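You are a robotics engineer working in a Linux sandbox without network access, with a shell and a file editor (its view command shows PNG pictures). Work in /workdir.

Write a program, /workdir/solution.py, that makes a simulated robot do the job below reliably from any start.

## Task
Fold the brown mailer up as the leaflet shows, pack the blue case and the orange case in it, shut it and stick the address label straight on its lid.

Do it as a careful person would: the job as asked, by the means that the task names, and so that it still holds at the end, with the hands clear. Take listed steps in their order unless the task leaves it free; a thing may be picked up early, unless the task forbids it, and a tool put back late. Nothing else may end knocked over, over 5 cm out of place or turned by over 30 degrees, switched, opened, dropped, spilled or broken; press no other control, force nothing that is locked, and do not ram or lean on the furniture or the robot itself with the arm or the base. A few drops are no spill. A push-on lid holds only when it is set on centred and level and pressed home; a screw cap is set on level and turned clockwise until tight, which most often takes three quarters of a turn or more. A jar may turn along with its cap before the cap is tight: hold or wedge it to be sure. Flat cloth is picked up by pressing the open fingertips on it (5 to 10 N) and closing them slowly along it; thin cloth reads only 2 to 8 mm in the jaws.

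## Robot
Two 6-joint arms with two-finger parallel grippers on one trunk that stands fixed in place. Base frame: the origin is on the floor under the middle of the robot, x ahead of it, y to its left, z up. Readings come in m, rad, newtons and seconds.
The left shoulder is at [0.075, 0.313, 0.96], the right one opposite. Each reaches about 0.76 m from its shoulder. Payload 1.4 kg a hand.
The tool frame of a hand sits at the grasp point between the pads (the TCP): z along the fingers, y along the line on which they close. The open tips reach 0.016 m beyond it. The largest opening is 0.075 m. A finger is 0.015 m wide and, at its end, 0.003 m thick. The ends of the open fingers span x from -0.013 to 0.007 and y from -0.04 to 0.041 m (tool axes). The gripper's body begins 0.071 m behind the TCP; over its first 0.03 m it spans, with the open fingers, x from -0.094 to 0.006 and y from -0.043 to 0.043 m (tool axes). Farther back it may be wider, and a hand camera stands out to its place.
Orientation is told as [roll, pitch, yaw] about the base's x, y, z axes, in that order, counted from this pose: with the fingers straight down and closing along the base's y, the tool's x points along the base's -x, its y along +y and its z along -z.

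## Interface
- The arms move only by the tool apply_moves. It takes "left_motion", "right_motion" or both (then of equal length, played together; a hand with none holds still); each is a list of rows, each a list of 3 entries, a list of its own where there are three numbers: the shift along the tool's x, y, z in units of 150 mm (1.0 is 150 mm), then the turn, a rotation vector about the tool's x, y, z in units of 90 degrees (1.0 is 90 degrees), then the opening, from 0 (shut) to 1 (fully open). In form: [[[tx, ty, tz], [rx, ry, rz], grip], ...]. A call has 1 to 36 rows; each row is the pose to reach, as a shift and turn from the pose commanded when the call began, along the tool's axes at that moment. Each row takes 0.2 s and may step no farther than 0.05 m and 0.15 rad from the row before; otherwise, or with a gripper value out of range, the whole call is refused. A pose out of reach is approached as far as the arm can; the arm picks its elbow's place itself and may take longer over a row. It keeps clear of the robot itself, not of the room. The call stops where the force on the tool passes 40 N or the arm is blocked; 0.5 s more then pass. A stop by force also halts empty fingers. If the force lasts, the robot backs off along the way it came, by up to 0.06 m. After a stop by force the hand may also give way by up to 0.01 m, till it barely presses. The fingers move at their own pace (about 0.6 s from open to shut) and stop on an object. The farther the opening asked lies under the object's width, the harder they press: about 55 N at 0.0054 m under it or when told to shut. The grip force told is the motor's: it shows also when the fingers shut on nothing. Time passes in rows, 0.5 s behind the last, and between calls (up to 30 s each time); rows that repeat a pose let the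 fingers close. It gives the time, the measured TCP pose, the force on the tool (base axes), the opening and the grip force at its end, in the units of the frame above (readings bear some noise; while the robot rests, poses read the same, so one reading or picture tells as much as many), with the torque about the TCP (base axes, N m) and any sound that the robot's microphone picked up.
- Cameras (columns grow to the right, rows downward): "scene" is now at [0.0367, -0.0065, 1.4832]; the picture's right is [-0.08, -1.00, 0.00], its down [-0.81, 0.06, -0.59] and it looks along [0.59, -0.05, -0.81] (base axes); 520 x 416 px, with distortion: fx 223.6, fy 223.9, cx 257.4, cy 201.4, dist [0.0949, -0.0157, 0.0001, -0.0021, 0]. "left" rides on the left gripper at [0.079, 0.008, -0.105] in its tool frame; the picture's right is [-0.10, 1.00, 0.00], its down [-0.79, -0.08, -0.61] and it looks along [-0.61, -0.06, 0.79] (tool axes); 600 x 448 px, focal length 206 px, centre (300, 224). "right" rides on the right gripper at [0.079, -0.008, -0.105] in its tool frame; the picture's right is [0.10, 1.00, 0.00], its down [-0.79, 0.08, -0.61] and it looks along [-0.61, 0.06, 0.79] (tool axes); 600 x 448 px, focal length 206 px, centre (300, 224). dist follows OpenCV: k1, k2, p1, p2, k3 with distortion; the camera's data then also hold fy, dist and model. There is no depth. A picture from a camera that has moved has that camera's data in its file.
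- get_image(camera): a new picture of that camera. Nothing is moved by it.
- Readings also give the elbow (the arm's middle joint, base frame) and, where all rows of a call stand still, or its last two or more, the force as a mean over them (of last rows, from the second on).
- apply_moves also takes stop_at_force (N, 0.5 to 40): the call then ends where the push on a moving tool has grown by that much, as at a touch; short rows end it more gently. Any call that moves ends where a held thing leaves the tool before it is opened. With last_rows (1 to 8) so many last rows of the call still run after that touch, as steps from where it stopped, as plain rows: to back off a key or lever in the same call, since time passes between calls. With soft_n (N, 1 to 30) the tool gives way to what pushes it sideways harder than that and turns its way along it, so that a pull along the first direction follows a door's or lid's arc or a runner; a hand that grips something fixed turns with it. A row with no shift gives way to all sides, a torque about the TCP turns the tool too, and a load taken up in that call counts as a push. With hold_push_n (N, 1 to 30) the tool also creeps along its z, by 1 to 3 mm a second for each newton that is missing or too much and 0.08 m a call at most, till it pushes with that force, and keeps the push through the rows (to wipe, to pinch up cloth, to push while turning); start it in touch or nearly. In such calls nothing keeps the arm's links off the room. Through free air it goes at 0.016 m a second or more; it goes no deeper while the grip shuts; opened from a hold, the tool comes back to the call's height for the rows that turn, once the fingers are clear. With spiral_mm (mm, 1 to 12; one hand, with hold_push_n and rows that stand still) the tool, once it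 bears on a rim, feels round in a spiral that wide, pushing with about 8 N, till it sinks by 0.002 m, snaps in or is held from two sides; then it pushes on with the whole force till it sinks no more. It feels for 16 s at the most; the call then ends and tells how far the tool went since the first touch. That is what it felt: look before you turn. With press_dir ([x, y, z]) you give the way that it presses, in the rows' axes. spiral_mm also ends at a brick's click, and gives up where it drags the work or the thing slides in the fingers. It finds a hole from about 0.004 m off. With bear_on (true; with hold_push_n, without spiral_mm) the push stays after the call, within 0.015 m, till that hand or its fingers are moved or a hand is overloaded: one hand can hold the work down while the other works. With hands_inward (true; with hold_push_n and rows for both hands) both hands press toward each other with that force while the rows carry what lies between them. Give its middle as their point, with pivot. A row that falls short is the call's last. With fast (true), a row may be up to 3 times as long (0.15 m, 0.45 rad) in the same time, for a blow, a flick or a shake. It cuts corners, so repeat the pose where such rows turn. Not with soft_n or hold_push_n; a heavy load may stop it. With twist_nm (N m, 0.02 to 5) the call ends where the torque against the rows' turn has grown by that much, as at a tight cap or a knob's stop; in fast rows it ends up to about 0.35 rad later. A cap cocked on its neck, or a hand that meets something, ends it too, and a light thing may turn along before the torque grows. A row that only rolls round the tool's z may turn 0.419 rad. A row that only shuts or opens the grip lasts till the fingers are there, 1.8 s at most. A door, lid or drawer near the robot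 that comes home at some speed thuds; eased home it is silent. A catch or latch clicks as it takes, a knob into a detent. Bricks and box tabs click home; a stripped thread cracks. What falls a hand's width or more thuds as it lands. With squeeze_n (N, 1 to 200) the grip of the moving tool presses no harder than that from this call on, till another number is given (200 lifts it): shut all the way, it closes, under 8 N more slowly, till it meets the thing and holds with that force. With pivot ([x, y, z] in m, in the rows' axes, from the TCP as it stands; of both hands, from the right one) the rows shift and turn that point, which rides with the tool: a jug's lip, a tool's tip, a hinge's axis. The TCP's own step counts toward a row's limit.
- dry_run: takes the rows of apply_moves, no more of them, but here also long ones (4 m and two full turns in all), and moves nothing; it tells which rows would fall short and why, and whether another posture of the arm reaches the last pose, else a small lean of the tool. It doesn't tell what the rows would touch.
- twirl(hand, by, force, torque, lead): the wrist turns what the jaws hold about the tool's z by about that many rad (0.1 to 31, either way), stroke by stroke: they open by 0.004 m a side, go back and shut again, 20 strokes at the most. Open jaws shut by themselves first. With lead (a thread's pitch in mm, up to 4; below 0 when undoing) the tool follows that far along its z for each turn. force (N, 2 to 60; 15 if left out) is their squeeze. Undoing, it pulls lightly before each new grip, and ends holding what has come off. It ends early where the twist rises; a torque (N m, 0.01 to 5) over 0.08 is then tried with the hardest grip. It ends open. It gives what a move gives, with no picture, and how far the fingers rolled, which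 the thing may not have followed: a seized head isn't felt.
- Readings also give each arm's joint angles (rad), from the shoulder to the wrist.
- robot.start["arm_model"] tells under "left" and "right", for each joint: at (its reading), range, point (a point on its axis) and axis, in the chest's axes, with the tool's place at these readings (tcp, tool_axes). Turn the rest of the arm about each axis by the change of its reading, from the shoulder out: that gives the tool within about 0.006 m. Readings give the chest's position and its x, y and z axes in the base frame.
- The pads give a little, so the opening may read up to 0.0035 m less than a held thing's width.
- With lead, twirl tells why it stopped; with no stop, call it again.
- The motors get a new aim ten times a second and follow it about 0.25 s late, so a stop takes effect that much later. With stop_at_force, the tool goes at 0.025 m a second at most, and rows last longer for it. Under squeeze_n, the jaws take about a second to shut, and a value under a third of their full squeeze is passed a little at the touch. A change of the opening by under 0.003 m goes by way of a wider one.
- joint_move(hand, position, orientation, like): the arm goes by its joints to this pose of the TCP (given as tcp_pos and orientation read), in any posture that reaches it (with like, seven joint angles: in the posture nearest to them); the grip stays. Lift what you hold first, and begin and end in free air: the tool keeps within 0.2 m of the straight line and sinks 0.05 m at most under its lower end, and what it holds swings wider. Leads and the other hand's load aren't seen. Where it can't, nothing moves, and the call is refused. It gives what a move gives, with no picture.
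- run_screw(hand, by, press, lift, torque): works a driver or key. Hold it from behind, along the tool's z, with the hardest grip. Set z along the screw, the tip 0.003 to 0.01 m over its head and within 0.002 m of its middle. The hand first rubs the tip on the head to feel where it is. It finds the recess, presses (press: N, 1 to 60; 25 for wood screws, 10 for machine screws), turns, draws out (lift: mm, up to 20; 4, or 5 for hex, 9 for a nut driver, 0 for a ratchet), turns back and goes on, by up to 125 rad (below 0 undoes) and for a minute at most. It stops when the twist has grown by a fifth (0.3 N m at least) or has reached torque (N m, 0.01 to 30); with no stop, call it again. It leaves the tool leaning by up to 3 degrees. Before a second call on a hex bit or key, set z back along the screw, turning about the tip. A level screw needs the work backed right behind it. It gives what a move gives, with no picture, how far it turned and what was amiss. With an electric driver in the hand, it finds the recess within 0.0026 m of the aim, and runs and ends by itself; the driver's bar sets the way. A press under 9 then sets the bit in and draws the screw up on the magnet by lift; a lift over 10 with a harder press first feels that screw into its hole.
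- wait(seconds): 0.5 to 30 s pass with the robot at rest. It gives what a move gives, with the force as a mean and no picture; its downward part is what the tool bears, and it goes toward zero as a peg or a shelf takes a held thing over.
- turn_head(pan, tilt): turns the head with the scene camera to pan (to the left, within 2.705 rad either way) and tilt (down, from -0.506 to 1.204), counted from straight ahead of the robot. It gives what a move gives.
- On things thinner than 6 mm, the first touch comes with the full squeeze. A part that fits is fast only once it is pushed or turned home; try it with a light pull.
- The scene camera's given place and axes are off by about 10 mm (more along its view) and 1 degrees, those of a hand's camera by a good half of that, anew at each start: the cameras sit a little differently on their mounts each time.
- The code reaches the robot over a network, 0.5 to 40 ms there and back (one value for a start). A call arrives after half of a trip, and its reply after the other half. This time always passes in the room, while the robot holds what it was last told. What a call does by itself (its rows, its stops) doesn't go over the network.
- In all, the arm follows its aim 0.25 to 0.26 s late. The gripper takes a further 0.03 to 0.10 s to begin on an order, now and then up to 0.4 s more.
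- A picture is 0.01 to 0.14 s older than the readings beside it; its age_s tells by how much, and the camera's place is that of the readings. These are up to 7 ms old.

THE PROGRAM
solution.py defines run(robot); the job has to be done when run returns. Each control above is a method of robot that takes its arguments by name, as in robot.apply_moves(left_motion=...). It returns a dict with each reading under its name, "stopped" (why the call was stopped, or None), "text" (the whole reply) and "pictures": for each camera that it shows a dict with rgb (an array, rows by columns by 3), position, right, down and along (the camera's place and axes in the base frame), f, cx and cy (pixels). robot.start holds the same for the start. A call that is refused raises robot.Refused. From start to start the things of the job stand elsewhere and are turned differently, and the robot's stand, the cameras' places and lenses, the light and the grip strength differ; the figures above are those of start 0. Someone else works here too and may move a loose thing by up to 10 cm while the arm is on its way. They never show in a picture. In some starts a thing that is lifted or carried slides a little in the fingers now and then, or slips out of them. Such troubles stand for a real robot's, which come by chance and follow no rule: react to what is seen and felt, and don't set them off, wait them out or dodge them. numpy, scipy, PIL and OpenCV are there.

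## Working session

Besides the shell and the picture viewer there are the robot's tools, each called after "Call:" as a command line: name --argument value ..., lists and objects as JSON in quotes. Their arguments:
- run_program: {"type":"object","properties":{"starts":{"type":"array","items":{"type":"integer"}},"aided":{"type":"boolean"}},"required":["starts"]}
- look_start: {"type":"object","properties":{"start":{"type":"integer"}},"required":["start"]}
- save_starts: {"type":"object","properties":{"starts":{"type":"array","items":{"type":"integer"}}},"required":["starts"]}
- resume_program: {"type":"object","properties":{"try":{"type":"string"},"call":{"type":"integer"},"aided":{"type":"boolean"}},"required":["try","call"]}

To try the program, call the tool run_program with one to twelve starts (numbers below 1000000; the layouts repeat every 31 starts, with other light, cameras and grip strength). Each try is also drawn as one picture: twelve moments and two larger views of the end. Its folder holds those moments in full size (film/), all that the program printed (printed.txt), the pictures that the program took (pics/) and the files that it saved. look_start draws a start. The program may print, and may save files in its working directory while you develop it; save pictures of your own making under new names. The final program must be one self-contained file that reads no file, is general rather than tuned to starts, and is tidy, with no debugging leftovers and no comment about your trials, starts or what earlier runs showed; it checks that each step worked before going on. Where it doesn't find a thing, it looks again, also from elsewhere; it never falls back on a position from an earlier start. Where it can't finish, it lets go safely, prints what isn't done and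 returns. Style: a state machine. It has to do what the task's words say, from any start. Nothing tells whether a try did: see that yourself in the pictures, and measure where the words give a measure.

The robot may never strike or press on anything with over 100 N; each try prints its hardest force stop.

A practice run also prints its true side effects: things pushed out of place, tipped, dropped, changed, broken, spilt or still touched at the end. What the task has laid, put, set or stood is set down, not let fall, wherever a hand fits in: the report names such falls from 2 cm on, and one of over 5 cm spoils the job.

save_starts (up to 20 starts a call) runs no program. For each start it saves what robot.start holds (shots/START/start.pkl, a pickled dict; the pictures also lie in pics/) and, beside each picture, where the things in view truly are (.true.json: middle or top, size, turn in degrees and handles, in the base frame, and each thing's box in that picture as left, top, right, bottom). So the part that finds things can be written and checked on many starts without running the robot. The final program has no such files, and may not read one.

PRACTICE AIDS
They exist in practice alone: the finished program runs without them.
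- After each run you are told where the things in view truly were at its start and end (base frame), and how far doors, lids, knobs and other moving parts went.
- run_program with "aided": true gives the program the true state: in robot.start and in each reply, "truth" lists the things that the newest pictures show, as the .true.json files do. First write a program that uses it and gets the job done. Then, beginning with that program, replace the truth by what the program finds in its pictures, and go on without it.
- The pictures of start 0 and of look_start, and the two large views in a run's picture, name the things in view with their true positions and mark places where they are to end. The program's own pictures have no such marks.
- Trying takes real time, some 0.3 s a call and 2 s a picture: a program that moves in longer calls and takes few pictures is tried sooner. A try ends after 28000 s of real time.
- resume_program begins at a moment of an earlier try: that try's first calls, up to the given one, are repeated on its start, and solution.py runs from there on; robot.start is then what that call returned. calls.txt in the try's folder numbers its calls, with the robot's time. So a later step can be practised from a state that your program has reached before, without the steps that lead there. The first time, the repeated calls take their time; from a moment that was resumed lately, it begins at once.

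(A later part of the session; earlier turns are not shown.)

```bash
cd /workdir && ls -la && cat src/a_geom.py && cat src/b_rig.py
```

```text
total 60
drwxr-xr-x 10 agent agent  4096 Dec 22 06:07 .
drwxr-xr-x 22 root  root   4096 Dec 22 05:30 ..
drwxr-xr-x  2 agent agent  4096 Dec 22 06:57 __pycache__
drwxr-xr-x  2 agent agent  4096 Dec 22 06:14 dev
-rwxr-xr-x  1 agent agent   165 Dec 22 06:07 mk.sh
drwxr-xr-x  2 agent agent  4096 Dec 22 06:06 my
drwxr-xr-x  2 agent agent  4096 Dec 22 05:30 pics
drwxr-xr-x 24 agent agent  4096 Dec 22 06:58 runs
drwxr-xr-x 33 agent agent  4096 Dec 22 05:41 shots
-rw-r--r--  1 agent agent 14421 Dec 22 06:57 solution.py
drwxr-xr-x  2 agent agent  4096 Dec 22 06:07 src
drwxr-xr-x  3 agent agent  4096 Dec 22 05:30 start0
import cv2
import numpy as np
from scipy.ndimage import gaussian_filter1d
from scipy.optimize import least_squares
from scipy.spatial.transform import Rotation

# ---------------------------------------------------------------- geometry

TABLE = 0.74
HANDS = ("left", "right")
SIDE = {"left": 1, "right": -1}
OTHER = {"left": "right", "right": "left"}
DOWN = np.diag([-1.0, 1.0, -1.0])
EX, EY, EZ = np.eye(3)
DEG = np.pi / 180


def rot_x(a):
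    c, s = np.cos(a), np.sin(a)
    return np.array([[1, 0, 0], [0, c, -s], [0, s, c]])


def rot_y(a):
    c, s = np.cos(a), np.sin(a)
    return np.array([[c, 0, s], [0, 1, 0], [-s, 0, c]])


def rot_z(a):
    c, s = np.cos(a), np.sin(a)
    return np.array([[c, -s, 0], [s, c, 0], [0, 0, 1]])


def rot(vector):
    return cv2.Rodrigues(np.asarray(vector, float))[0]


def rotvec(R):
    return Rotation.from_matrix(R).as_rotvec()


def unit(v):
    v = np.asarray(v, float)
    return v / np.linalg.norm(v)


def wrap(a, period=2 * np.pi):
    return (a + period / 2) % period - period / 2


def aim(fingers, camera_side):
    """Tool axes with the fingers along one direction and the camera toward another."""
    z = unit(fingers)
    y = unit(np.cross(z, camera_side))
    return np.array([np.cross(y, z), y, z]).T


# ---------------------------------------------------------------- arm kinematics

Q_LOW = np.array([-2.583, -1.536, 0.45, -1.536, 0.035, -2.059])
Q_HIGH = np.array([3.019, 2.059, 3.054, 1.536, 3.107, 2.059])
UPPER, FORE, FORE_BEND = 0.264, np.hypot(0.245, 0.06), np.arctan2(0.06, 0.245)
WRIST = np.array([0.044, 0, 0.1663])


def shoulder(hand):
    return np.array([0.06, 0.3 * SIDE[hand], 0.96])


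def joints_for(hand, p, R):
    """Joint angles that give a tool pose, or None when it is out of reach."""
    s = SIDE[hand]
    w = p - R @ WRIST - shoulder(hand)
    pan = np.arctan2(w[1], w[0])
    M = rot_z(-pan) @ R @ DOWN
    pitch, lean, roll = np.arctan2(M[0, 2], M[2, 2]), -np.arcsin(M[1, 2]), np.arctan2(M[1, 0], M[1, 1])
    r, z = np.hypot(w[0], w[1]) - 0.02 + 0.074 * np.sin(pitch), w[2] + 0.074 * np.cos(pitch)
    c = (r * r + z * z - UPPER ** 2 - FORE ** 2) / (2 * UPPER * FORE)
    if abs(c) > 1:
        return None
    bend = np.arccos(c)
    q2 = np.arctan2(r, z) - np.arctan2(FORE * np.sin(bend), UPPER + FORE * np.cos(bend))
    q3 = bend + FORE_BEND
    return np.array([-s * pan, q2, q3, pitch - q2 - q3 + np.pi, np.pi / 2 + s * lean, s * roll])


def chain(hand, q):
    """Tool position and axes at some joint angles, with a point on each joint's axis and its direction."""
    s = SIDE[hand]
    R = rot_z(-s * q[0])
    points, axes = [shoulder(hand), shoulder(hand) + R @ [0.02, 0, 0]], [-s * EZ] + [R[:, 1]] * 3
    for angle, link in ((q[1], [0, 0, UPPER]), (q[2] - np.pi / 2, [0.245, 0, 0.06]), (q[3] - np.pi / 2, [0, 0, -0.074])):
        R = R @ rot_y(angle)
        points.append(points[-1] + R @ link)
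    axes.append(s * R[:, 0])
    R = R @ rot_x(s * (q[4] - np.pi / 2)) @ rot_z(s * q[5])
    axes.append(s * R[:, 2])
    return points[-1] + R @ DOWN @ WRIST, R @ DOWN, np.array(points + points[-1:]), np.array(axes)


def joint_margin(hand, p, R):
    q = joints_for(hand, p, R)
    return -1.0 if q is None else min((q - Q_LOW).min(), (Q_HIGH - q).min())


# ---------------------------------------------------------------- moving the arms

OPENING = 0.075
TIP = 0.016
STIFFNESS = np.array([80.0, 80.0, 80.0, 11.0, 10.0, 10.0])
FRICTION_LAG = np.array([3.0, 7.5, 6.0, 4.5, 4.5, 4.5]) * 1e-3


class Trouble(Exception):
    """A step could not be done."""


class Way:
    """A waypoint: true tool position and axes, the opening, and the force that the fingertips are to exert."""

    def __init__(self, p, R, grip, push=(0, 0, 0)):
        self.p, self.R, self.grip, self.push = np.array(p, float), R, grip, np.array(push, float)

    def but(self, shift=(0, 0, 0), grip=None, push=None):
        return Way(self.p + shift, self.R, self.grip if grip is None else grip, self.push if push is None else push)

    def toward(self, other, t):
        return Way(self.p + (other.p - self.p) * t, self.R @ rot(rotvec(self.R.T @ other.R) * t),
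                   self.grip + (other.grip - self.grip) * t, self.push + (other.push - self.push) * t)


def at_tip(point, R, grip=0.0, finger=0, push=(0, 0, 0)):
    """The waypoint that puts the end of a finger (+1, -1; 0 for their middle) at a point."""
    return Way(point - R @ [0, finger * grip * OPENING / 2, TIP], R, grip, push)


class Arm:
    """One arm: what it was last told, and how its readings map to where it truly is."""

    def __init__(self, hand, reply):
        self.hand = hand
        self.offsets, self.shift = np.zeros(6), np.zeros(3)
        self.mount_p, self.mount_R = np.zeros(3), np.eye(3)
        self.trend = np.zeros(6)
        self.update(reply)
        self.resync(self.gap / OPENING)

    def update(self, reply):
        h = self.hand
        self.read = (np.array(reply[h + "_tcp_pos"], float),
                     Rotation.from_euler("xyz", reply[h + "_orientation"]).as_matrix() @ DOWN)
        self.force = np.array(reply[h + "_wrist_force"], float)
        self.gap = float(reply[h + "_finger_gap"])

    def resync(self, grip):
        self.told = self.read
        self.goal = Way(*self.pose, min(grip, 1.0))
        self.last_q = joints_for(self.hand, *self.read)

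    @property
    def pose(self):
        q = joints_for(self.hand, *self.read)
        if q is None:
            return self.read
        p, R = chain(self.hand, q + self.offsets)[:2]
        return p + self.shift, R

    def tip(self, finger=0):
        p, R = self.pose
        return p + R @ [0, finger * self.gap / 2, TIP]

    def order(self, way):
        """The pose to command for a waypoint, allowing for the joints' offsets, softness and friction."""
        q = joints_for(self.hand, way.p - self.shift, way.R)
        if q is None:
            raise Trouble("a pose is out of the %s arm's reach" % self.hand)
        p, R, points, axes = chain(self.hand, q)
        torque = np.sum(axes * np.cross(p + R[:, 2] * TIP - points, way.push), 1)
        q = q - self.offsets + torque / STIFFNESS
        if self.last_q is not None:
            self.trend = np.clip(self.trend + (q - self.last_q) / FRICTION_LAG, -1, 1)
        self.last_q = q
        return chain(self.hand, q + self.trend * FRICTION_LAG)[:2]


class Rig:
    """Both arms and the cameras."""

    def __init__(self, robot):
        self.robot = robot
        self.reply = robot.start
        self.arms = {h: Arm(h, robot.start) for h in HANDS}

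    def __getitem__(self, hand):
        return self.arms[hand]

    def take(self, reply):
        self.reply = reply
        for arm in self.arms.values():
            arm.update(reply)

    def move(self, paths, step=0.035, turn=0.11, rest=0, **options):
        """Lead one or both hands through waypoints, in step with each other. Tells whether they got there."""
        paths = {h: path if isinstance(path, list) else [path] for h, path in paths.items()}
        last = {h: self[h].goal for h in paths}
        ways = []
        for i in range(max(map(len, paths.values()))):
            goal = {h: path[min(i, len(path) - 1)] for h, path in paths.items()}
            n = max(max(np.linalg.norm(goal[h].p - last[h].p) / step, np.linalg.norm(rotvec(last[h].R.T @ goal[h].R)) / turn,
                        np.linalg.norm(goal[h].push - last[h].push) / 4) for h in paths)
            n = max(1, int(np.ceil(n - 1e-6)))
            ways += [{h: last[h].toward(goal[h], k / n) for h in paths} for k in range(1, n + 1)]
            last = goal
        rows, before = [], {h: Way(*self[h].told, self[h].goal.grip) for h in paths}
        for way in ways + ways[-1:] * rest:
            row = {h: Way(*self[h].order(way[h]), way[h].grip) for h in paths}
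            n = max(max(np.linalg.norm(row[h].p - before[h].p) / 0.049,
                        np.linalg.norm(rotvec(before[h].R.T @ row[h].R)) / 0.148) for h in paths)
            n = max(1, int(np.ceil(n)))
            rows += [{h: before[h].toward(row[h], k / n) for h in paths} for k in range(1, n + 1)]
            before = row
        for first in range(0, len(rows), 36):
            if not self._play(rows[first:first + 36], options):
                return False
        for h in paths:
            self[h].goal = last[h]
        return True

    def _play(self, rows, options):
        motion = {}
        for h in rows[0]:
            p, R = self[h].told
            motion[h + "_motion"] = [[(R.T @ (row[h].p - p) / 0.15).tolist(), (rotvec(R.T @ row[h].R) / (np.pi / 2)).tolist(),
                                      float(np.clip(row[h].grip, 0, 1))] for row in rows]
        self.take(self.robot.apply_moves(**motion, **options))
        text = self.reply["text"]
        done = self.reply["stopped"] is None and "out of reach" not in text and "robot's body" not in text
        for h, row in rows[-1].items():
            if done:
                self[h].told = row.p, row.R
            else:
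                self[h].resync(row.grip)
        return done
```

```bash
cd /workdir && cat dev/x.py && cat mk.sh && ls dev my runs
```

```text
# ---- dev helpers
import pickle
np.set_printoptions(precision=1,suppress=True,linewidth=220)
LOG=open('log.txt','a')
def log(*a): print(*a,file=LOG,flush=True)
def angles(r):
    o={}
    for t in r.get('truth',[]):
        if 'now' in t and 'mailer' in t['name']: o[''.join(w[0] for w in t['name'].split()[2:])]=t['now']
        if t['name']=='brown mailer': o['m']=(t['centre'],t['yaw'],t['tilt'])
    return o
class X(Rig):
    def __init__(s,robot,cal=None):
        super().__init__(robot); s.L=[]; s.o=np.zeros(3); s.Q=np.eye(3)
        if cal:
            for h in HANDS:
                x=np.array(cal[h]); a=s[h]; a.offsets,a.shift,a.mount_p,a.mount_R=x[:6],x[6:9],x[9:12],rot(x[12:15]); a.resync(a.goal.grip)
    def take(s,r):
        super().take(r); s.L.append(r)
        for l in r['text'].split('\n'):
            if ':' not in l or any(k in l for k in('reach','sound','heard','click','stop')): log('   >>',l)
    def pic(s,c):
        r=s.robot.get_image(camera=c); s.L.append(r); s.truth=r; return r['pictures'][c]
    def frame(s):
        m=angles(s.L[-1])['m']; s.o=np.array([m[0][0],m[0][1],TABLE]); s.Q=rot_z(m[1]*DEG)
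    def P(s,x,y,z): return s.o+s.Q@np.array([x,y,z])/1000
    def A(s,z,x): return s.Q@aim(z,x)
    def V(s,x,y,z): return s.Q@np.array([x,y,z],float)
    def loc(s,p): return s.Q.T@(p-s.o)*1000
    def rep(s,tag,h,finger=0,keys=None):
        a=s[h]; A=angles(s.L[-1]); p=a.goal.p
        log(tag,h[0],'tip',s.loc(a.tip(finger)),'lag',s.Q.T@(a.pose[0]-p)*1000,'F',s.Q.T@a.force,'gap %.1f'%(a.gap*1000),' '.join('%s %.0f'%(k,v) if abs(v)>5 else '%s %.1f'%(k,v) for k,v in sorted(A.items()) if k!='m' and abs(v)>0.25),'m',s.loc(np.array(A['m'][0])) if 'm' in A else '',A.get('m',[0])[1:])
    def park(s):
        s.move({h:Way([0.3,0.42*SIDE[h],1.0],DOWN,1.0) for h in HANDS})
    def save(s):
        pickle.dump(s.L,open('log.pkl','wb'))
CAL={
13 : {'left': [-0.01341, -0.00435, 0.01973, -0.08834, -0.01949, 0.02271, -0.01828, -0.00077, 0.00343, -0.00102, -0.00514, -0.00043, 0.00178, 0.0021, 0.00702], 'right': [0.01374, 0.00751, -0.00225, -0.00973, 0.02368, -0.03102, -0.0014, -0.00084, 0.00358, 0.00233, -0.00568, -0.0125, -0.00222, -0.00245, 0.00243]} ,
26 : {'left': [-0.00039, 0.00156, 0.00638, -0.02354, 0.00656, -0.01602, -0.00381, 0.00096, 0.00055, -0.00261, -0.00337, 0.00038, -0.00731, -0.01059, -0.00729], 'right': [0.00598, 0.00073, 0.00699, -0.05113, 0.03329, 0.0428, -0.01007, 0.00103, 0.00346, -0.00158, 0.00299, 0.0092, 3e-05, -0.00954, -0.01232]} ,
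7 : {'left': [-0.00855, -0.00104, 0.01366, -0.03072, -0.00226, 0.01915, -0.00601, -0.00146, 0.00286, -0.00479, -0.00495, 0.00958, 7e-05, -0.01451, -0.00249], 'right': [0.00426, 0.0061, -0.00251, -0.04505, 0.02008, 0.00428, -0.01015, -6e-05, 0.00068, -0.01244, 0.00529, 0.0188, 0.00578, -0.0007, 0.00324]} ,
}
def holder(b,h,x,y,R,F=20,z=3,g=0.0):
    w=at_tip(b.P(x,y,z),R,g)
    b.move({h:w.but([0,0,.04])}); b.move({h:w.but([0,0,.005])},step=0.01)
    b.move({h:[w,w.but(push=[0,0,-F])]},step=0.005); b.rep('hold',h); b.frame()
def keep(b,name='rig.pkl'):
    pickle.dump({h:b[h].__dict__|{'goal':b[h].goal.__dict__} for h in HANDS}|{'o':b.o,'Q':b.Q},open(name,'wb'))
def restore(b,path):
    d=pickle.load(open(path,'rb')); b.o,b.Q=d['o'],d['Q']
    for h in HANDS:
        b[h].__dict__.update(d[h]); b[h].goal=Way(**d[h]['goal'])
def scoop_side(b,h):
    s=-SIDE[h]; f=-s
    def W(th,r,beta,off=0,g=0.6,N=0,down=0):
        t=th*DEG
        R=b.A([-s*np.sin(beta*DEG),0,-np.cos(beta*DEG)],[0,-1,0])
        return at_tip(b.P(s*(83+r*np.cos(t)+off*np.sin(t)),24,1.5+r*np.sin(t)-off*np.cos(t)),R,g,f,push=b.V(-s*N*np.cos(t),0,-N*np.sin(t)-down))
    mv=lambda *w,**k: b.move({h:list(w)},**k)
    B=10
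    mv(W(0,121,B,-60)); mv(W(0,121,B,-6),step=0.01); mv(W(0,121,B,0,down=1.5),W(0,114,B,0,N=4,down=2),step=0.003)
    mv(W(0,114,B,N=3),W(8,114,B,N=3),step=0.005); b.rep('up',h,f)
    mv(W(3,114,B,N=2),W(3,122,B),step=0.003); b.rep('released',h,f)
    B=40
    mv(W(3,128,B)); mv(W(0,124,B,down=1.5),W(0,112,B,0,N=3,down=2),step=0.003); b.rep('in',h,f)
    mv(*[W(th,r,B,2) for th,r,B in ((3,110,45),(6,104,50),(10,98,55),(15,85,55),(20,60,55),(30,45,55),(45,42,45),(60,42,30))],step=0.008); b.rep('raised',h,f)
    return W
#!/bin/bash
# experiment build: library + dev helpers + stdin
cd /workdir; cat src/a_geom.py src/b_rig.py dev/x.py - > solution.py; python -m py_compile solution.py
dev:
base0.py
cal.py
cal2.py
kin0.py
show.py
stiff.py
t1.py
t2.py
t3.py
t4.py
t5.py
t6.py
t7.py
t8.py
t9.py
x.py

my:
a.png
b.png
cal_13.pkl
cal_26.pkl
cal_7.pkl
fit_008_start13.pkl
fit_008_start26.pkl
fit_008_start7.pkl
mosaic.png
scenes0.png
scenes1.png
scenes2.png
scenes3.png

runs:
002_start1
004_start13
005_start21
006_start21
007_start13
008_start13
008_start26
008_start7
009_start26
010_start13
011_start13
012_start13
013_start13
014_start13
015_start13
016_start13
017_start13
018_start13
019_start13
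020_start13
021_start13
022_start13
```

View /workdir/start0/pics/000_scene.png

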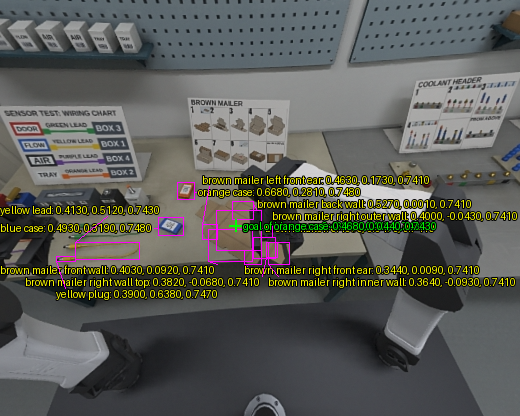

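View /workdir/my/mosaic.png

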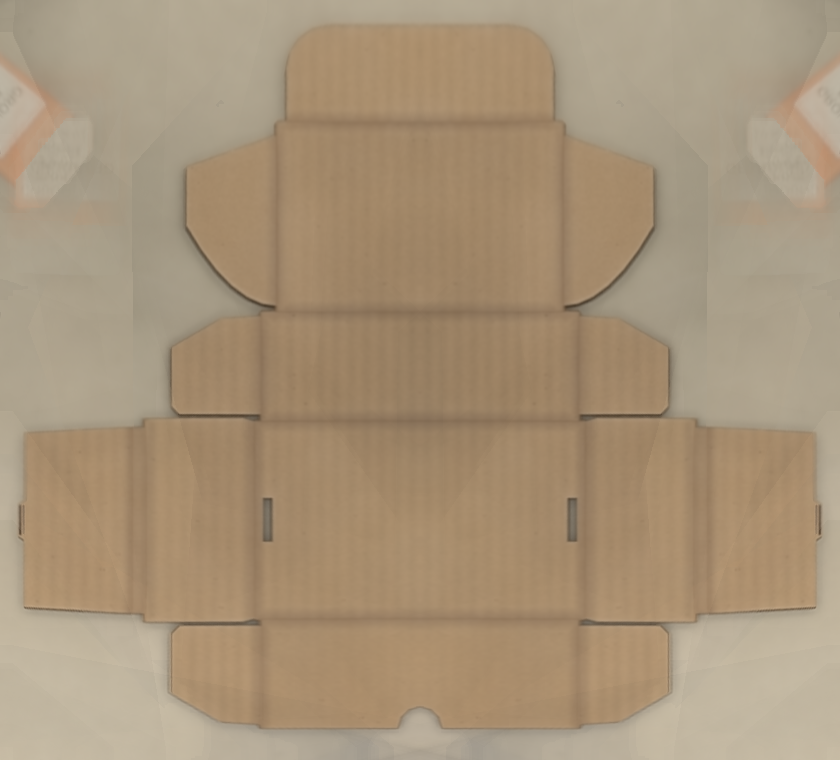

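```bash
cd /workdir && cat shots/13/pics/*scene.true.json | head -c 7000; echo; tail -45 solution.py; cat dev/show.py
```

```text
{"time_s": 0.0, "things": [{"name": "brown mailer", "centre": [0.431, -0.007, 0.741], "size": [0.166, 0.099, 0.003], "yaw": -88.0, "tilt": 0, "foot_top_z": [0.74, 0.743], "box": [221, 197, 271, 226]}, {"name": "blue case", "centre": [0.578, 0.268, 0.748], "size": [0.044, 0.078, 0.017], "yaw": 11.0, "tilt": 0, "foot_top_z": [0.74, 0.757]}, {"name": "brown mailer inside", "top": [0.435, -0.006, 0.743], "size": [0.122, 0.072], "yaw": -88.0}, {"name": "orange case", "centre": [0.593, 0.175, 0.748], "size": [0.044, 0.078, 0.017], "yaw": 90.0, "tilt": 0, "foot_top_z": [0.74, 0.757], "box": [198, 165, 202, 185]}, {"name": "address label", "centre": [0.512, -0.339, 0.815], "size": [0.05, 0.07, 0.0], "yaw": -79.0, "tilt": 0, "foot_top_z": [0.815, 0.816], "box": [330, 166, 353, 184]}, {"name": "brown mailer right front ear", "centre": [0.359, -0.11, 0.741], "handles": [[0.363, -0.126, 0.741]], "moves": "turns", "axis": [-1.0, -0.03, 0.0], "pivot": [0.356, -0.089, 0.741], "now": -0.0, "shut_open": [90.0, 0.0], "box": [271, 222, 286, 237]}, {"name": "brown mailer right outer wall", "centre": [0.434, -0.118, 0.741], "moves": "turns", "axis": [-1.0, -0.03, 0.0], "pivot": [0.434, -0.09, 0.741], "now": -0.0, "shut_open": [90.0, 0.0], "box": [268, 196, 288, 223]}, {"name": "brown mailer front wall", "centre": [0.354, -0.009, 0.741], "moves": "turns", "axis": [-0.03, 1.0, 0.0], "pivot": [0.382, -0.008, 0.741], "now": 0.0, "shut_open": [90.0, 0.0], "box": [223, 222, 273, 241]}, {"name": "brown mailer right wall top", "centre": [0.435, -0.148, 0.741], "moves": "turns", "axis": [-1.0, -0.03, 0.0], "pivot": [0.435, -0.145, 0.741], "now": -0.0, "shut_open": [90.0,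 0.0], "box": [283, 197, 289, 220]}, {"name": "brown mailer left front ear", "centre": [0.352, 0.092, 0.741], "handles": [[0.356, 0.109, 0.741]], "moves": "turns", "axis": [1.0, 0.03, 0.0], "pivot": [0.351, 0.071, 0.741], "now": -0.0, "shut_open": [90.0, 0.0], "box": [209, 227, 224, 242]}, {"name": "brown mailer right inner wall", "centre": [0.436, -0.178, 0.741], "handles": [[0.437, -0.198, 0.741]], "moves": "turns", "axis": [-1.0, -0.03, 0.0], "pivot": [0.435, -0.152, 0.741], "now": -0.0, "shut_open": [90.0, 0.0], "box": [286, 196, 304, 219]}, {"name": "brown mailer left inner wall", "centre": [0.426, 0.165, 0.741], "handles": [[0.425, 0.185, 0.741]], "moves": "turns", "axis": [1.0, 0.03, 0.0], "pivot": [0.427, 0.138, 0.741], "now": -0.0, "shut_open": [90.0, 0.0], "box": [186, 203, 203, 228]}, {"name": "brown mailer left wall top", "centre": [0.427, 0.135, 0.741], "moves": "turns", "axis": [1.0, 0.03, 0.0], "pivot": [0.427, 0.132, 0.741], "now": -0.0, "shut_open": [90.0, 0.0], "box": [203, 203, 206, 227]}, {"name": "brown mailer left outer wall", "centre": [0.428, 0.104, 0.741], "moves": "turns", "axis": [1.0, 0.03, 0.0], "pivot": [0.428, 0.077, 0.741], "now": -0.0, "shut_open": [90.0, 0.0], "box": [205, 201, 222, 228]}, {"name": "brown mailer right back ear", "centre": [0.51, -0.106, 0.741], "handles": [[0.506, -0.122, 0.741]], "moves": "turns", "axis": [-1.0, -0.03, 0.0], "pivot": [0.511, -0.084, 0.741], "now": 0.0, "shut_open": [90.0, 0.0], "box": [265, 185, 279, 197]}, {"name": "brown mailer back wall", "centre": [0.508, -0.004, 0.741], "moves": "turns", "axis": [0.03, -1.0, 0.0], "pivot": [0.48, -0.005, 0.741], "now": -0.0, "shut_open": [90.0, 0.0], "box": [222, 185, 267, 201]}]}
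26 : {'left': [-0.00039, 0.00156, 0.00638, -0.02354, 0.00656, -0.01602, -0.00381, 0.00096, 0.00055, -0.00261, -0.00337, 0.00038, -0.00731, -0.01059, -0.00729], 'right': [0.00598, 0.00073, 0.00699, -0.05113, 0.03329, 0.0428, -0.01007, 0.00103, 0.00346, -0.00158, 0.00299, 0.0092, 3e-05, -0.00954, -0.01232]} ,
7 : {'left': [-0.00855, -0.00104, 0.01366, -0.03072, -0.00226, 0.01915, -0.00601, -0.00146, 0.00286, -0.00479, -0.00495, 0.00958, 7e-05, -0.01451, -0.00249], 'right': [0.00426, 0.0061, -0.00251, -0.04505, 0.02008, 0.00428, -0.01015, -6e-05, 0.00068, -0.01244, 0.00529, 0.0188, 0.00578, -0.0007, 0.00324]} ,
}
def holder(b,h,x,y,R,F=20,z=3,g=0.0):
    w=at_tip(b.P(x,y,z),R,g)
    b.move({h:w.but([0,0,.04])}); b.move({h:w.but([0,0,.005])},step=0.01)
    b.move({h:[w,w.but(push=[0,0,-F])]},step=0.005); b.rep('hold',h); b.frame()
def keep(b,name='rig.pkl'):
    pickle.dump({h:b[h].__dict__|{'goal':b[h].goal.__dict__} for h in HANDS}|{'o':b.o,'Q':b.Q},open(name,'wb'))
def restore(b,path):
    d=pickle.load(open(path,'rb')); b.o,b.Q=d['o'],d['Q']
    for h in HANDS:
        b[h].__dict__.update(d[h]); b[h].goal=Way(**d[h]['goal'])
def scoop_side(b,h):
    s=-SIDE[h]; f=-s
    def W(th,r,beta,off=0,g=0.6,N=0,down=0):
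        t=th*DEG
        R=b.A([-s*np.sin(beta*DEG),0,-np.cos(beta*DEG)],[0,-1,0])
        return at_tip(b.P(s*(83+r*np.cos(t)+off*np.sin(t)),24,1.5+r*np.sin(t)-off*np.cos(t)),R,g,f,push=b.V(-s*N*np.cos(t),0,-N*np.sin(t)-down))
    mv=lambda *w,**k: b.move({h:list(w)},**k)
    B=10
    mv(W(0,121,B,-60)); mv(W(0,121,B,-6),step=0.01); mv(W(0,121,B,0,down=1.5),W(0,114,B,0,N=4,down=2),step=0.003)
    mv(W(0,114,B,N=3),W(8,114,B,N=3),step=0.005); b.rep('up',h,f)
    mv(W(3,114,B,N=2),W(3,122,B),step=0.003); b.rep('released',h,f)
    B=40
    mv(W(3,128,B)); mv(W(0,124,B,down=1.5),W(0,112,B,0,N=3,down=2),step=0.003); b.rep('in',h,f)
    mv(*[W(th,r,B,2) for th,r,B in ((3,110,45),(6,104,50),(10,98,55),(15,85,55),(20,60,55),(30,45,55),(45,42,45),(60,42,30))],step=0.008); b.rep('raised',h,f)
    return W
def run(robot):
    b=X(robot,CAL[13]); b.park(); b.pic('scene'); b.frame()
    holder(b,'left',-15,32,b.A([0.8,0.0,-1],[-1,-1,0]),18)
    def W(th,r,beta,off=0,g=0.7,N=0,down=0,x=28):
        t=th*DEG
        R=b.A([0,np.sin(beta*DEG),-np.cos(beta*DEG)],[1,0,0])
        return at_tip(b.P(x,-49.4-r*np.cos(t)-off*np.sin(t),1.5+r*np.sin(t)-off*np.cos(t)),R,g,f,push=b.V(0,N*np.cos(t),-N*np.sin(t)-down))
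    f=-1
    mv=lambda *w,**k: b.move({'right':list(w)},**k)
    for B0,follow,N in ((7,1,3),(7,1,6),(7,0.5,4),(7,0,3)):
        log('B0',B0,follow,N)
        mv(W(0,60,B0,-30)); mv(W(0,60,B0,-6),step=0.01); mv(W(0,60,B0,0,down=2),W(0,54,B0,0,N=6,down=3),W(0,54,B0,0,N=N,down=3),step=0.003); b.rep('in','right',f)
        for th in (6,11,16,21,26):
            mv(W(th,54,B0-follow*th,1,N=N,down=-th*0.07),step=0.003); b.rep('arc %d'%th,'right',f)
        mv(W(12,54,B0-follow*12,N=N),W(12,64,B0),step=0.003); b.rep('released','right',f)
        mv(W(40,64,B0),W(40,45,B0)); mv(W(0,45,B0,down=5),rest=10); mv(W(30,50,B0)); b.rep('flattened','right',f)
    b.save()
import sys,glob,cv2,numpy as np,os
# usage: show.py runprefix [names...|last N] ; hand pictures turned upright
d=sorted(glob.glob(f'/workdir/runs/{int(sys.argv[1]):03d}_*'))[0]
fs=sorted(glob.glob(d+'/pics/*.png'))
a=sys.argv[2:]
if a[0]=='last': fs=fs[-int(a[1]):]
elif a[0]=='film': fs=sorted(glob.glob(d+'/film/*.png'))
else: fs=[f for n in a for f in fs if int(os.path.basename(f).split('_')[0])==int(n)]
ims=[]
for f in fs:
    im=cv2.imread(f)
    if 'scene' in f or 'film' in f:
        h,w=im.shape[:2]; im=cv2.resize(im[int(h*.27):int(h*.27)+int(w*.44*448/600),int(w*.28):int(w*.72)],(600,448),interpolation=cv2.INTER_CUBIC)
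    else: im=cv2.rotate(im,cv2.ROTATE_180)
    cv2.putText(im,os.path.basename(f)[:-4],(3,18),0,0.6,(0,255,0),2); ims.append(im)
n=2 if len(ims) in(2,4) else min(3,len(ims))
while len(ims)%n: ims.append(ims[0]*0)
o=np.vstack([np.hstack(ims[i:i+n]) for i in range(0,len(ims),n)])
if o.shape[1]>1500: o=cv2.resize(o,None,fx=0.8,fy=0.8,interpolation=cv2.INTER_AREA)
cv2.imwrite('/workdir/my/a.png',o)
```

```bash
cd /workdir && for r in 019 020 021; do echo == $r; grep -v '>>' runs/${r}_start13/log.txt | cut -c1-170 | head -24; done; tail -5 runs/017_start13/calls.txt; ls runs/017_start13
```

```text
== 019
hold r tip [56.3 -2.4  3.8] lag [ 1.2 -2.3  0.9] F [ 1.5  0.6 17.3] gap 0.2  m [-1.  0.  1.] (-88.0, 0)
up l tip [-193.6   21.6   17.5] lag [ 2.3 -2.2  0.3] F [-2.3  1.1 -0.6] gap 45.2 liw 3.3 low 5 lwt 3.8 m [0. 0. 1.] (-88.0, 0)
released l tip [-206.6   21.8    7.1] lag [-1.5 -2.1 -0.9] F [0.  0.6 0.5] gap 45.3 liw 1.2 low 0.6 lwt 1.1 m [0. 0. 1.] (-88.0, 0)
in l tip [-192.9   22.3   -0.5] lag [ 2.1 -1.7 -1.8] F [-2.8 -0.7  0. ] gap 45.3 liw 1.2 low 1.1 lwt 1.1 m [0. 0. 1.] (-88.0, 0)
raised l tip [-112.5   24.2   33.3] lag [-6.   0.1 -3.8] F [-2.1 -0.3 -0.2] gap 45.3 liw 2.8 low 51 lwt 4.2 m [0. 0. 1.] (-88.0, 0)
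bent l tip [-91.3  25.1  43.7] lag [-7.1  1.2 -0.5] F [-2.7 -2.6  0.3] gap 60.4 liw 1.3 low 78 lwt 2.0 m [0. 0. 1.] (-88.0, 0)
free l tip [-117.9   23.1   29.1] lag [-2.3 -0.9 -1. ] F [ 0.6  3.6 -0.6] gap 60.5 liw 1.3 low 46 lwt 1.6 m [0. 0. 1.] (-88.0, 0)
out l tip [-198.4   24.9   85.5] lag [-2.1  0.9 -0.7] F [-0.3 -2.4  1. ] gap 0.2 liw 1.3 low 36 lwt 1.2 m [0. 0. 1.] (-88.0, 0)
bent l tip [-75.8  23.   52.8] lag [ 1.1 -1.   5.4] F [-0.1  1.   1.7] gap 0.2 liw 71 low 41 lwt 58 m [2.1 1.9 1. ] (-90.0, 0)
  free l tip [-106.9   24.4   46.3] lag [0.8 0.5 5.8] F [-0.4 -1.   2.5] gap 0.2 liw 71 low 9 lwt 54 m [2.1 1.9 1. ] (-90.0, 0)
bent l tip [-67.4  23.9  51.2] lag [ 1.6 -0.1  5.7] F [-2.  -0.   0.3] gap 0.2 liw 77 low 39 lwt 56 m [2.1 1.9 1. ] (-90.0, 0)
  free l tip [-106.2   24.6   45.3] lag [1.5 0.6 4.9] F [-0.5 -1.7  1.8] gap 0.2 liw 77 low 5 lwt 51 m [2.1 1.9 1. ] (-90.0, 0)
bent l tip [-55.4  25.2  46.1] lag [2.7 1.2 5.7] F [-0.6 -0.9  1.5] gap 0.2 liw 77 low 37 lwt 52 m [2.1 1.9 1. ] (-90.0, 0)
  free l tip [-104.8   27.3   47.3] lag [2.8 3.1 6.7] F [-0.7 -2.4  3.5] gap 0.2 liw 68 lwt 41 m [2.1 1.9 1. ] (-90.0, 0)
  waited l tip [-104.6   27.2   47.6] lag [2.9 3.1 7. ] F [ 0.5 -1.2  2.5] gap 0.2 liw 68 lwt 40 m [2.1 1.9 1. ] (-90.0, 0)
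bent l tip [-48.4  23.6  32.7] lag [ 0.7 -0.4  0.1] F [-0.1 -0.2  0.6] gap 0.2 liw 44 low 11 lwt 30 m [2.1 1.9 1. ] (-90.0, 0)
  free l tip [-107.6   22.6   40.5] lag [ 0.1 -1.4  0.3] F [ 0.5 -2.5  1.9] gap 0.2 liw 36 low 6 lwt 24 m [2.1 1.9 1. ] (-90.0, 0)
bent l tip [-42.6  23.   22.5] lag [-0.4 -1.  -0.2] F [ 0.5 -0.9 -0.7] gap 0.2 liw 36 low 10 lwt 24 m [2.1 1.9 1. ] (-90.0, 0)
  free l tip [-107.7   22.9   40.3] lag [ 0.  -1.1  0. ] F [ 0.3 -0.3  0.8] gap 0.2 liw 36 low 6 lwt 24 m [2.1 1.9 1. ] (-90.0, 0)
== 020
hold r tip [ 71.1 -22.1   4. ] lag [ 2.9 -2.   1.2] F [ 0.3  0.2 18.4] gap 0.2  m [-1.  0.  1.] (-88.0, 0)
up l tip [-194.    22.    16.2] lag [ 1.9 -1.9 -0.9] F [-1.8  0.4 -0.6] gap 45.5 liw 2.9 low 5 lwt 3.4 m [0. 0. 1.] (-88.0, 0)
released l tip [-206.4   20.6    5.9] lag [-1.3 -3.2 -1.9] F [ 0.6  1.5 -0.6] gap 45.4 liw 1.3 low 0.7 lwt 1.2 m [0. 0. 1.] (-88.0, 0)
in l tip [-192.2   20.7   -0.1] lag [ 2.9 -3.1 -1.5] F [-2.7  0.5  2.2] gap 45.4 liw 1.2 low 1.3 lwt 1.2 m [0. 1. 1.] (-88.0, 0)
raised l tip [-112.9   23.3   32.1] lag [-6.2 -0.7 -4.8] F [-0.9  0.1 -0.7] gap 45.8 liw 3.5 low 50 lwt 4.8 rbe 0.4 rfe 0.4 row 0.6 m [0. 1. 1.] (-89.0, 0)
bent l tip [-100.6   23.7   43. ] lag [-7.6 -0.3 -2.2] F [-2.2 -1.8  0.6] gap 75.3 liw 1.5 low 67 lwt 2.9 rbe 0.4 rfe 0.4 row 0.6 m [0. 1. 1.] (-89.0, 0)
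  free l tip [-124.5   23.6   20.4] lag [-2.1 -0.2 -1.4] F [ 0.  -1.5  0.4] gap 75.3 liw 1.5 low 35 lwt 1.9 rbe 0.4 rfe 0.4 row 0.6 m [0. 1. 1.] (-89.0, 0)
bent l tip [-89.   24.9  46.1] lag [-7.6  0.6 -0.2] F [-3.6 -3.   0. ] gap 75.3 liw 1.3 low 80 lwt 1.9 rbe 0.4 rfe 0.5 row 0.6 m [0. 1. 1.] (-89.0, 0)
  free l tip [-119.7   24.    26.4] lag [ 0.5 -0.2  1.4] F [0.2 0.4 1.2] gap 75.3 liw 1.2 low 40 lwt 1.4 rbe 0.4 rfe 0.5 row 0.6 m [0. 1. 1.] (-89.0, 0)
bent l tip [-77.4  25.4  47. ] lag [-7.3  1.3  2.7] F [-3.  -1.6  1.4] gap 75.3 liw 1.3 low 93 lwt 1.5 rbe 0.4 rfe 0.5 row 0.6 m [0. 1. 1.] (-89.0, 0)
  free l tip [-119.7   24.6   27. ] lag [0.6 0.3 2. ] F [ 0.1 -0.   0.4] gap 75.3 liw 1.2 low 44 lwt 1.2 rbe 0.4 rfe 0.5 row 0.6 m [0. 1. 1.] (-89.0, 0)
bent l tip [-68.3  23.6  42.5] lag [-8.6 -0.4  3.1] F [-3.4 -2.4  1.3] gap 75.3 liw 1.1 low 106 lwt 1.1 rbe 0.4 rfe 0.5 row 0.5 m [0. 1. 1.] (-89.0, 0)
  waited l tip [-29.6  24.   45.6] lag [-7.3 -0.1  2.8] F [-1.7 -0.3  1.6] gap 75.3 liw 1.1 low 107 lwt 1.1 rbe 0.4 rfe 0.4 row 0.5 m [0. 1. 1.] (-89.0, 0)
  free l tip [-118.3   26.4   32.9] lag [-0.2  1.8  4.7] F [-0.2  2.3 -0.3] gap 75.3 liw 1.1 low 62 lwt 1.1 rbe 0.4 rfe 0.4 row 0.5 m [0. 1. 1.] (-89.0, 0)
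bent l tip [-61.3  15.1  29.2] lag [-10.1  -8.2  -3.2] F [-3.3 -2.1  0.4] gap 75.3 liw 1.1 low 124 lwt 1.1 rbe 0.4 rfe 0.4 row 0.5 m [0. 1. 1.] (-89.0, 0)
  free l tip [-116.3   25.1   31.9] lag [-0.8  0.9  0.9] F [ 0.  -2.   0.3] gap 75.3 liw 1.5 low 66 lwt 1.4 rbe 0.4 rfe 0.4 row 0.5 m [0. 1. 1.] (-89.0, 0)
  waited l tip [-86.9  24.6  55. ] lag [-1.2  0.5  0.9] F [-0.1 -0.2 -0.7] gap 75.3 liw 1.4 low 66 lwt 1.4 rbe 0.4 rfe 0.4 row 0.5 m [0. 1. 1.] (-89.0, 0)
bent l tip [-55.   13.4  18.5] lag [-10.2  -9.9  -4.5] F [-0.3 -0.7  1.2] gap 75.3 liw 1.2 low 137 lwt 1.1 rbe 0.4 rfe 0.4 row 0.5 m [0. 1. 1.] (-89.0, 0)
  free l tip [-116.1   15.6   27.7] lag [-2.8 -7.6 -6.4] F [-0.2 -1.6 -0.6] gap 75.3 liw 0.8 low 63 lwt 0.8 rbe 0.4 rfe 0.4 row 0.5 m [0. 1. 1.] (-89.0, 0)
== 021
hold r tip [ 69.8 -22.6   3.8] lag [ 1.7 -2.5  0.9] F [ 1.1 -0.1 19.4] gap 0.2  m [-1.  1.  1.] (-88.0, 0)
up l tip [-194.3   21.9   15.6] lag [ 1.8 -2.  -1.5] F [-2.6 -0.7 -0.2] gap 45.8 liw 2.8 low 5 lwt 3.3 m [0. 0. 1.] (-88.0, 0)
released l tip [-206.7   20.1    5.1] lag [-1.6 -3.7 -2.8] F [-0.5  0.7 -0.2] gap 45.4 liw 1.3 low 0.8 lwt 1.2 m [0. 0. 1.] (-88.0, 0)
in l tip [-192.7   22.2   -0.3] lag [ 2.3 -1.8 -1.6] F [-2.3 -1.6  2.4] gap 45.4 liw 1.3 low 1.1 lwt 1.2 m [0. 0. 1.] (-88.0, 0)
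raised l tip [-112.8   23.9   33.7] lag [-6.2 -0.1 -3.2] F [-1.9 -0.6 -1.5] gap 45.8 liw 2.7 low 51 lwt 4.2 rbe 0.5 rfe 0.5 row 0.6 m [0. 0. 2.] (-89.0, 0)
bent 0 l tip [-78.6  23.7  42.2] lag [-9.8 -0.2 -1.8] F [-2.  -1.8  0.8] gap 74.6 liw 1.1 low 93 lwt -0.5 rbe 0.5 rfe 0.5 row 0.6 m [0. 0. 1.] (-89.0, 0)
  free l tip [-122.5   24.2   34. ] lag [-0.1  0.3 -1.7] F [-0.5  1.6 -0.3] gap 74.5 liw 1.1 low 49 lwt 0.3 rbe 0.5 rfe 0.5 row 0.6 m [0. 0. 1.] (-89.0, 0)
bent 2 l tip [-75.7  25.1  43.9] lag [-7.2  1.3  0.3] F [-2.9 -0.5 -1.3] gap 74.6 liw 1.2 low 97 lwt -0.6 rbe 0.5 rfe 0.5 row 0.6 m [0. 0. 2.] (-89.0, 0)
  free l tip [-122.3   25.9   35.5] lag [ 0.1  1.9 -0. ] F [-0.3  2.2  0. ] gap 74.5 liw 1.2 low 51 lwt -0.5 rbe 0.5 rfe 0.5 row 0.6 m [0. 0. 1.] (-89.0, 0)
bent 6 l tip [-75.3  24.6  44. ] lag [-7.1  0.7  0.5] F [-2.5 -4.   1.7] gap 74.5 liw 1.2 low 98 lwt 0.3 rbe 0.5 rfe 0.5 row 0.6 m [0. 0. 1.] (-89.0, 0)
  free l tip [-122.8   24.8   35.2] lag [-0.3  0.8 -0.4] F [1.2 2.6 0.3] gap 74.5 liw 1.1 low 56 lwt 0.3 rbe 0.4 rfe 0.5 row 0.6 m [0. 0. 1.] (-89.0, 0)
bent 20 l tip [-75.1  24.1  43.7] lag [-6.8  0.3  0.2] F [-3.6 -3.1  0.5] gap 74.6 liw 1.1 low 98 lwt 0.8 rbe 0.4 rfe 0.5 row 0.6 m [0. 0. 1.] (-89.0, 0)
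  free l tip [-123.8   24.3   34.4] lag [-1.4  0.  -1.2] F [-0.3 -0.9  0.6] gap 74.5 liw 1.1 low 57 lwt 0.7 rbe 0.4 rfe 0.5 row 0.6 m [0. 1. 1.] (-89.0, 0)
bent 60 l tip [-74.9  23.6  44.1] lag [-6.6 -0.3  0.5] F [-1.2 -0.1  0.3] gap 74.6 liw 1.1 low 98 lwt 0.9 rbe 0.4 rfe 0.5 row 0.6 m [0. 1. 1.] (-89.0, 0)
  free l tip [-123.4   25.3   37. ] lag [-1.   1.3  1.4] F [ 1.   2.9 -0.7] gap 74.5 liw 1.1 low 57 lwt 0.8 rbe 0.4 rfe 0.5 row 0.5 m [0. 1. 1.] (-89.0, 0)
bent 0 l tip [-55.3  24.   32.8] lag [-5.8  0.5  2.4] F [-1.  -2.7  0.9] gap 74.5 liw 1.1 low 129 lwt 0.9 rbe 0.4 rfe 0.5 row 0.5 m [0. 1. 1.] (-89.0, 0)
  free l tip [-123.5   25.    34.4] lag [-1.1  1.  -1.3] F [ 0.2  2.4 -1.4] gap 74.5 liw 1.0 low 62 lwt 0.9 rbe 0.4 rfe 0.5 row 0.5 m [0. 1. 1.] (-89.0, 0)
bent 5 l tip [-53.9  23.7  32.2] lag [-4.4 -0.1  1.9] F [-1.3 -2.4  0.5] gap 74.5 liw 1.0 low 132 lwt 0.9 rbe 0.4 rfe 0.5 row 0.5 m [0. 1. 1.] (-89.0, 0)
  free l tip [-122.    25.8   36.3] lag [0.4 1.6 0.8] F [ 0.1  0.8 -0.3] gap 74.5 liw 1.0 low 76 lwt 0.9 rbe 0.4 rfe 0.5 row 0.5 m [0. 1. 1.] (-89.0, 0)
bent 20 l tip [-54.   23.9  32.7] lag [-4.5 -0.   2.4] F [-1.8 -0.9 -0.3] gap 74.6 liw 1.0 low 131 lwt 0.9 rbe 0.4 rfe 0.5 row 0.5 m [0. 1. 1.] (-89.0, 0)
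  free l tip [-121.9   25.1   35.3] lag [ 0.5  1.2 -0.3] F [ 0.5  2.3 -0.4] gap 74.5 liw 1.0 low 78 lwt 0.9 rbe 0.4 rfe 0.4 row 0.5 m [0. 1. 1.] (-89.0, 0)
bent 60 l tip [-53.3  23.2  32. ] lag [-3.9 -0.7  1.8] F [-2.7 -1.8  0.2] gap 74.5 liw 1.0 low 133 lwt 0.9 rbe 0.4 rfe 0.4 row 0.5 m [0. 1. 1.] (-89.0, 0)
  free l tip [-122.7   25.6   34.6] lag [-0.3  1.3 -1. ] F [ 0.4  2.4 -0.4] gap 74.5 liw 1.0 low 79 lwt 0.8 rbe 0.4 rfe 0.4 row 0.4 m [0. 1. 1.] (-89.0, 0)
bent 0 l tip [-71.5  23.3  42. ] lag [-3.6 -0.5 -1.1] F [-1.9 -4.   0.6] gap 74.5 liw 1.0 low 104 lwt 0.8 rbe 0.4 rfe 0.4 row 0.4 m [0. 1. 1.] (-89.0, 0)
21 29.4 s apply_moves
22 30.8 s apply_moves
23 32.3 s apply_moves
24 32.3 s get_image
25 32.3 s get_image
calls.txt
film
film.png
log.pkl
log.txt
pics
printed.txt
solution.py
```

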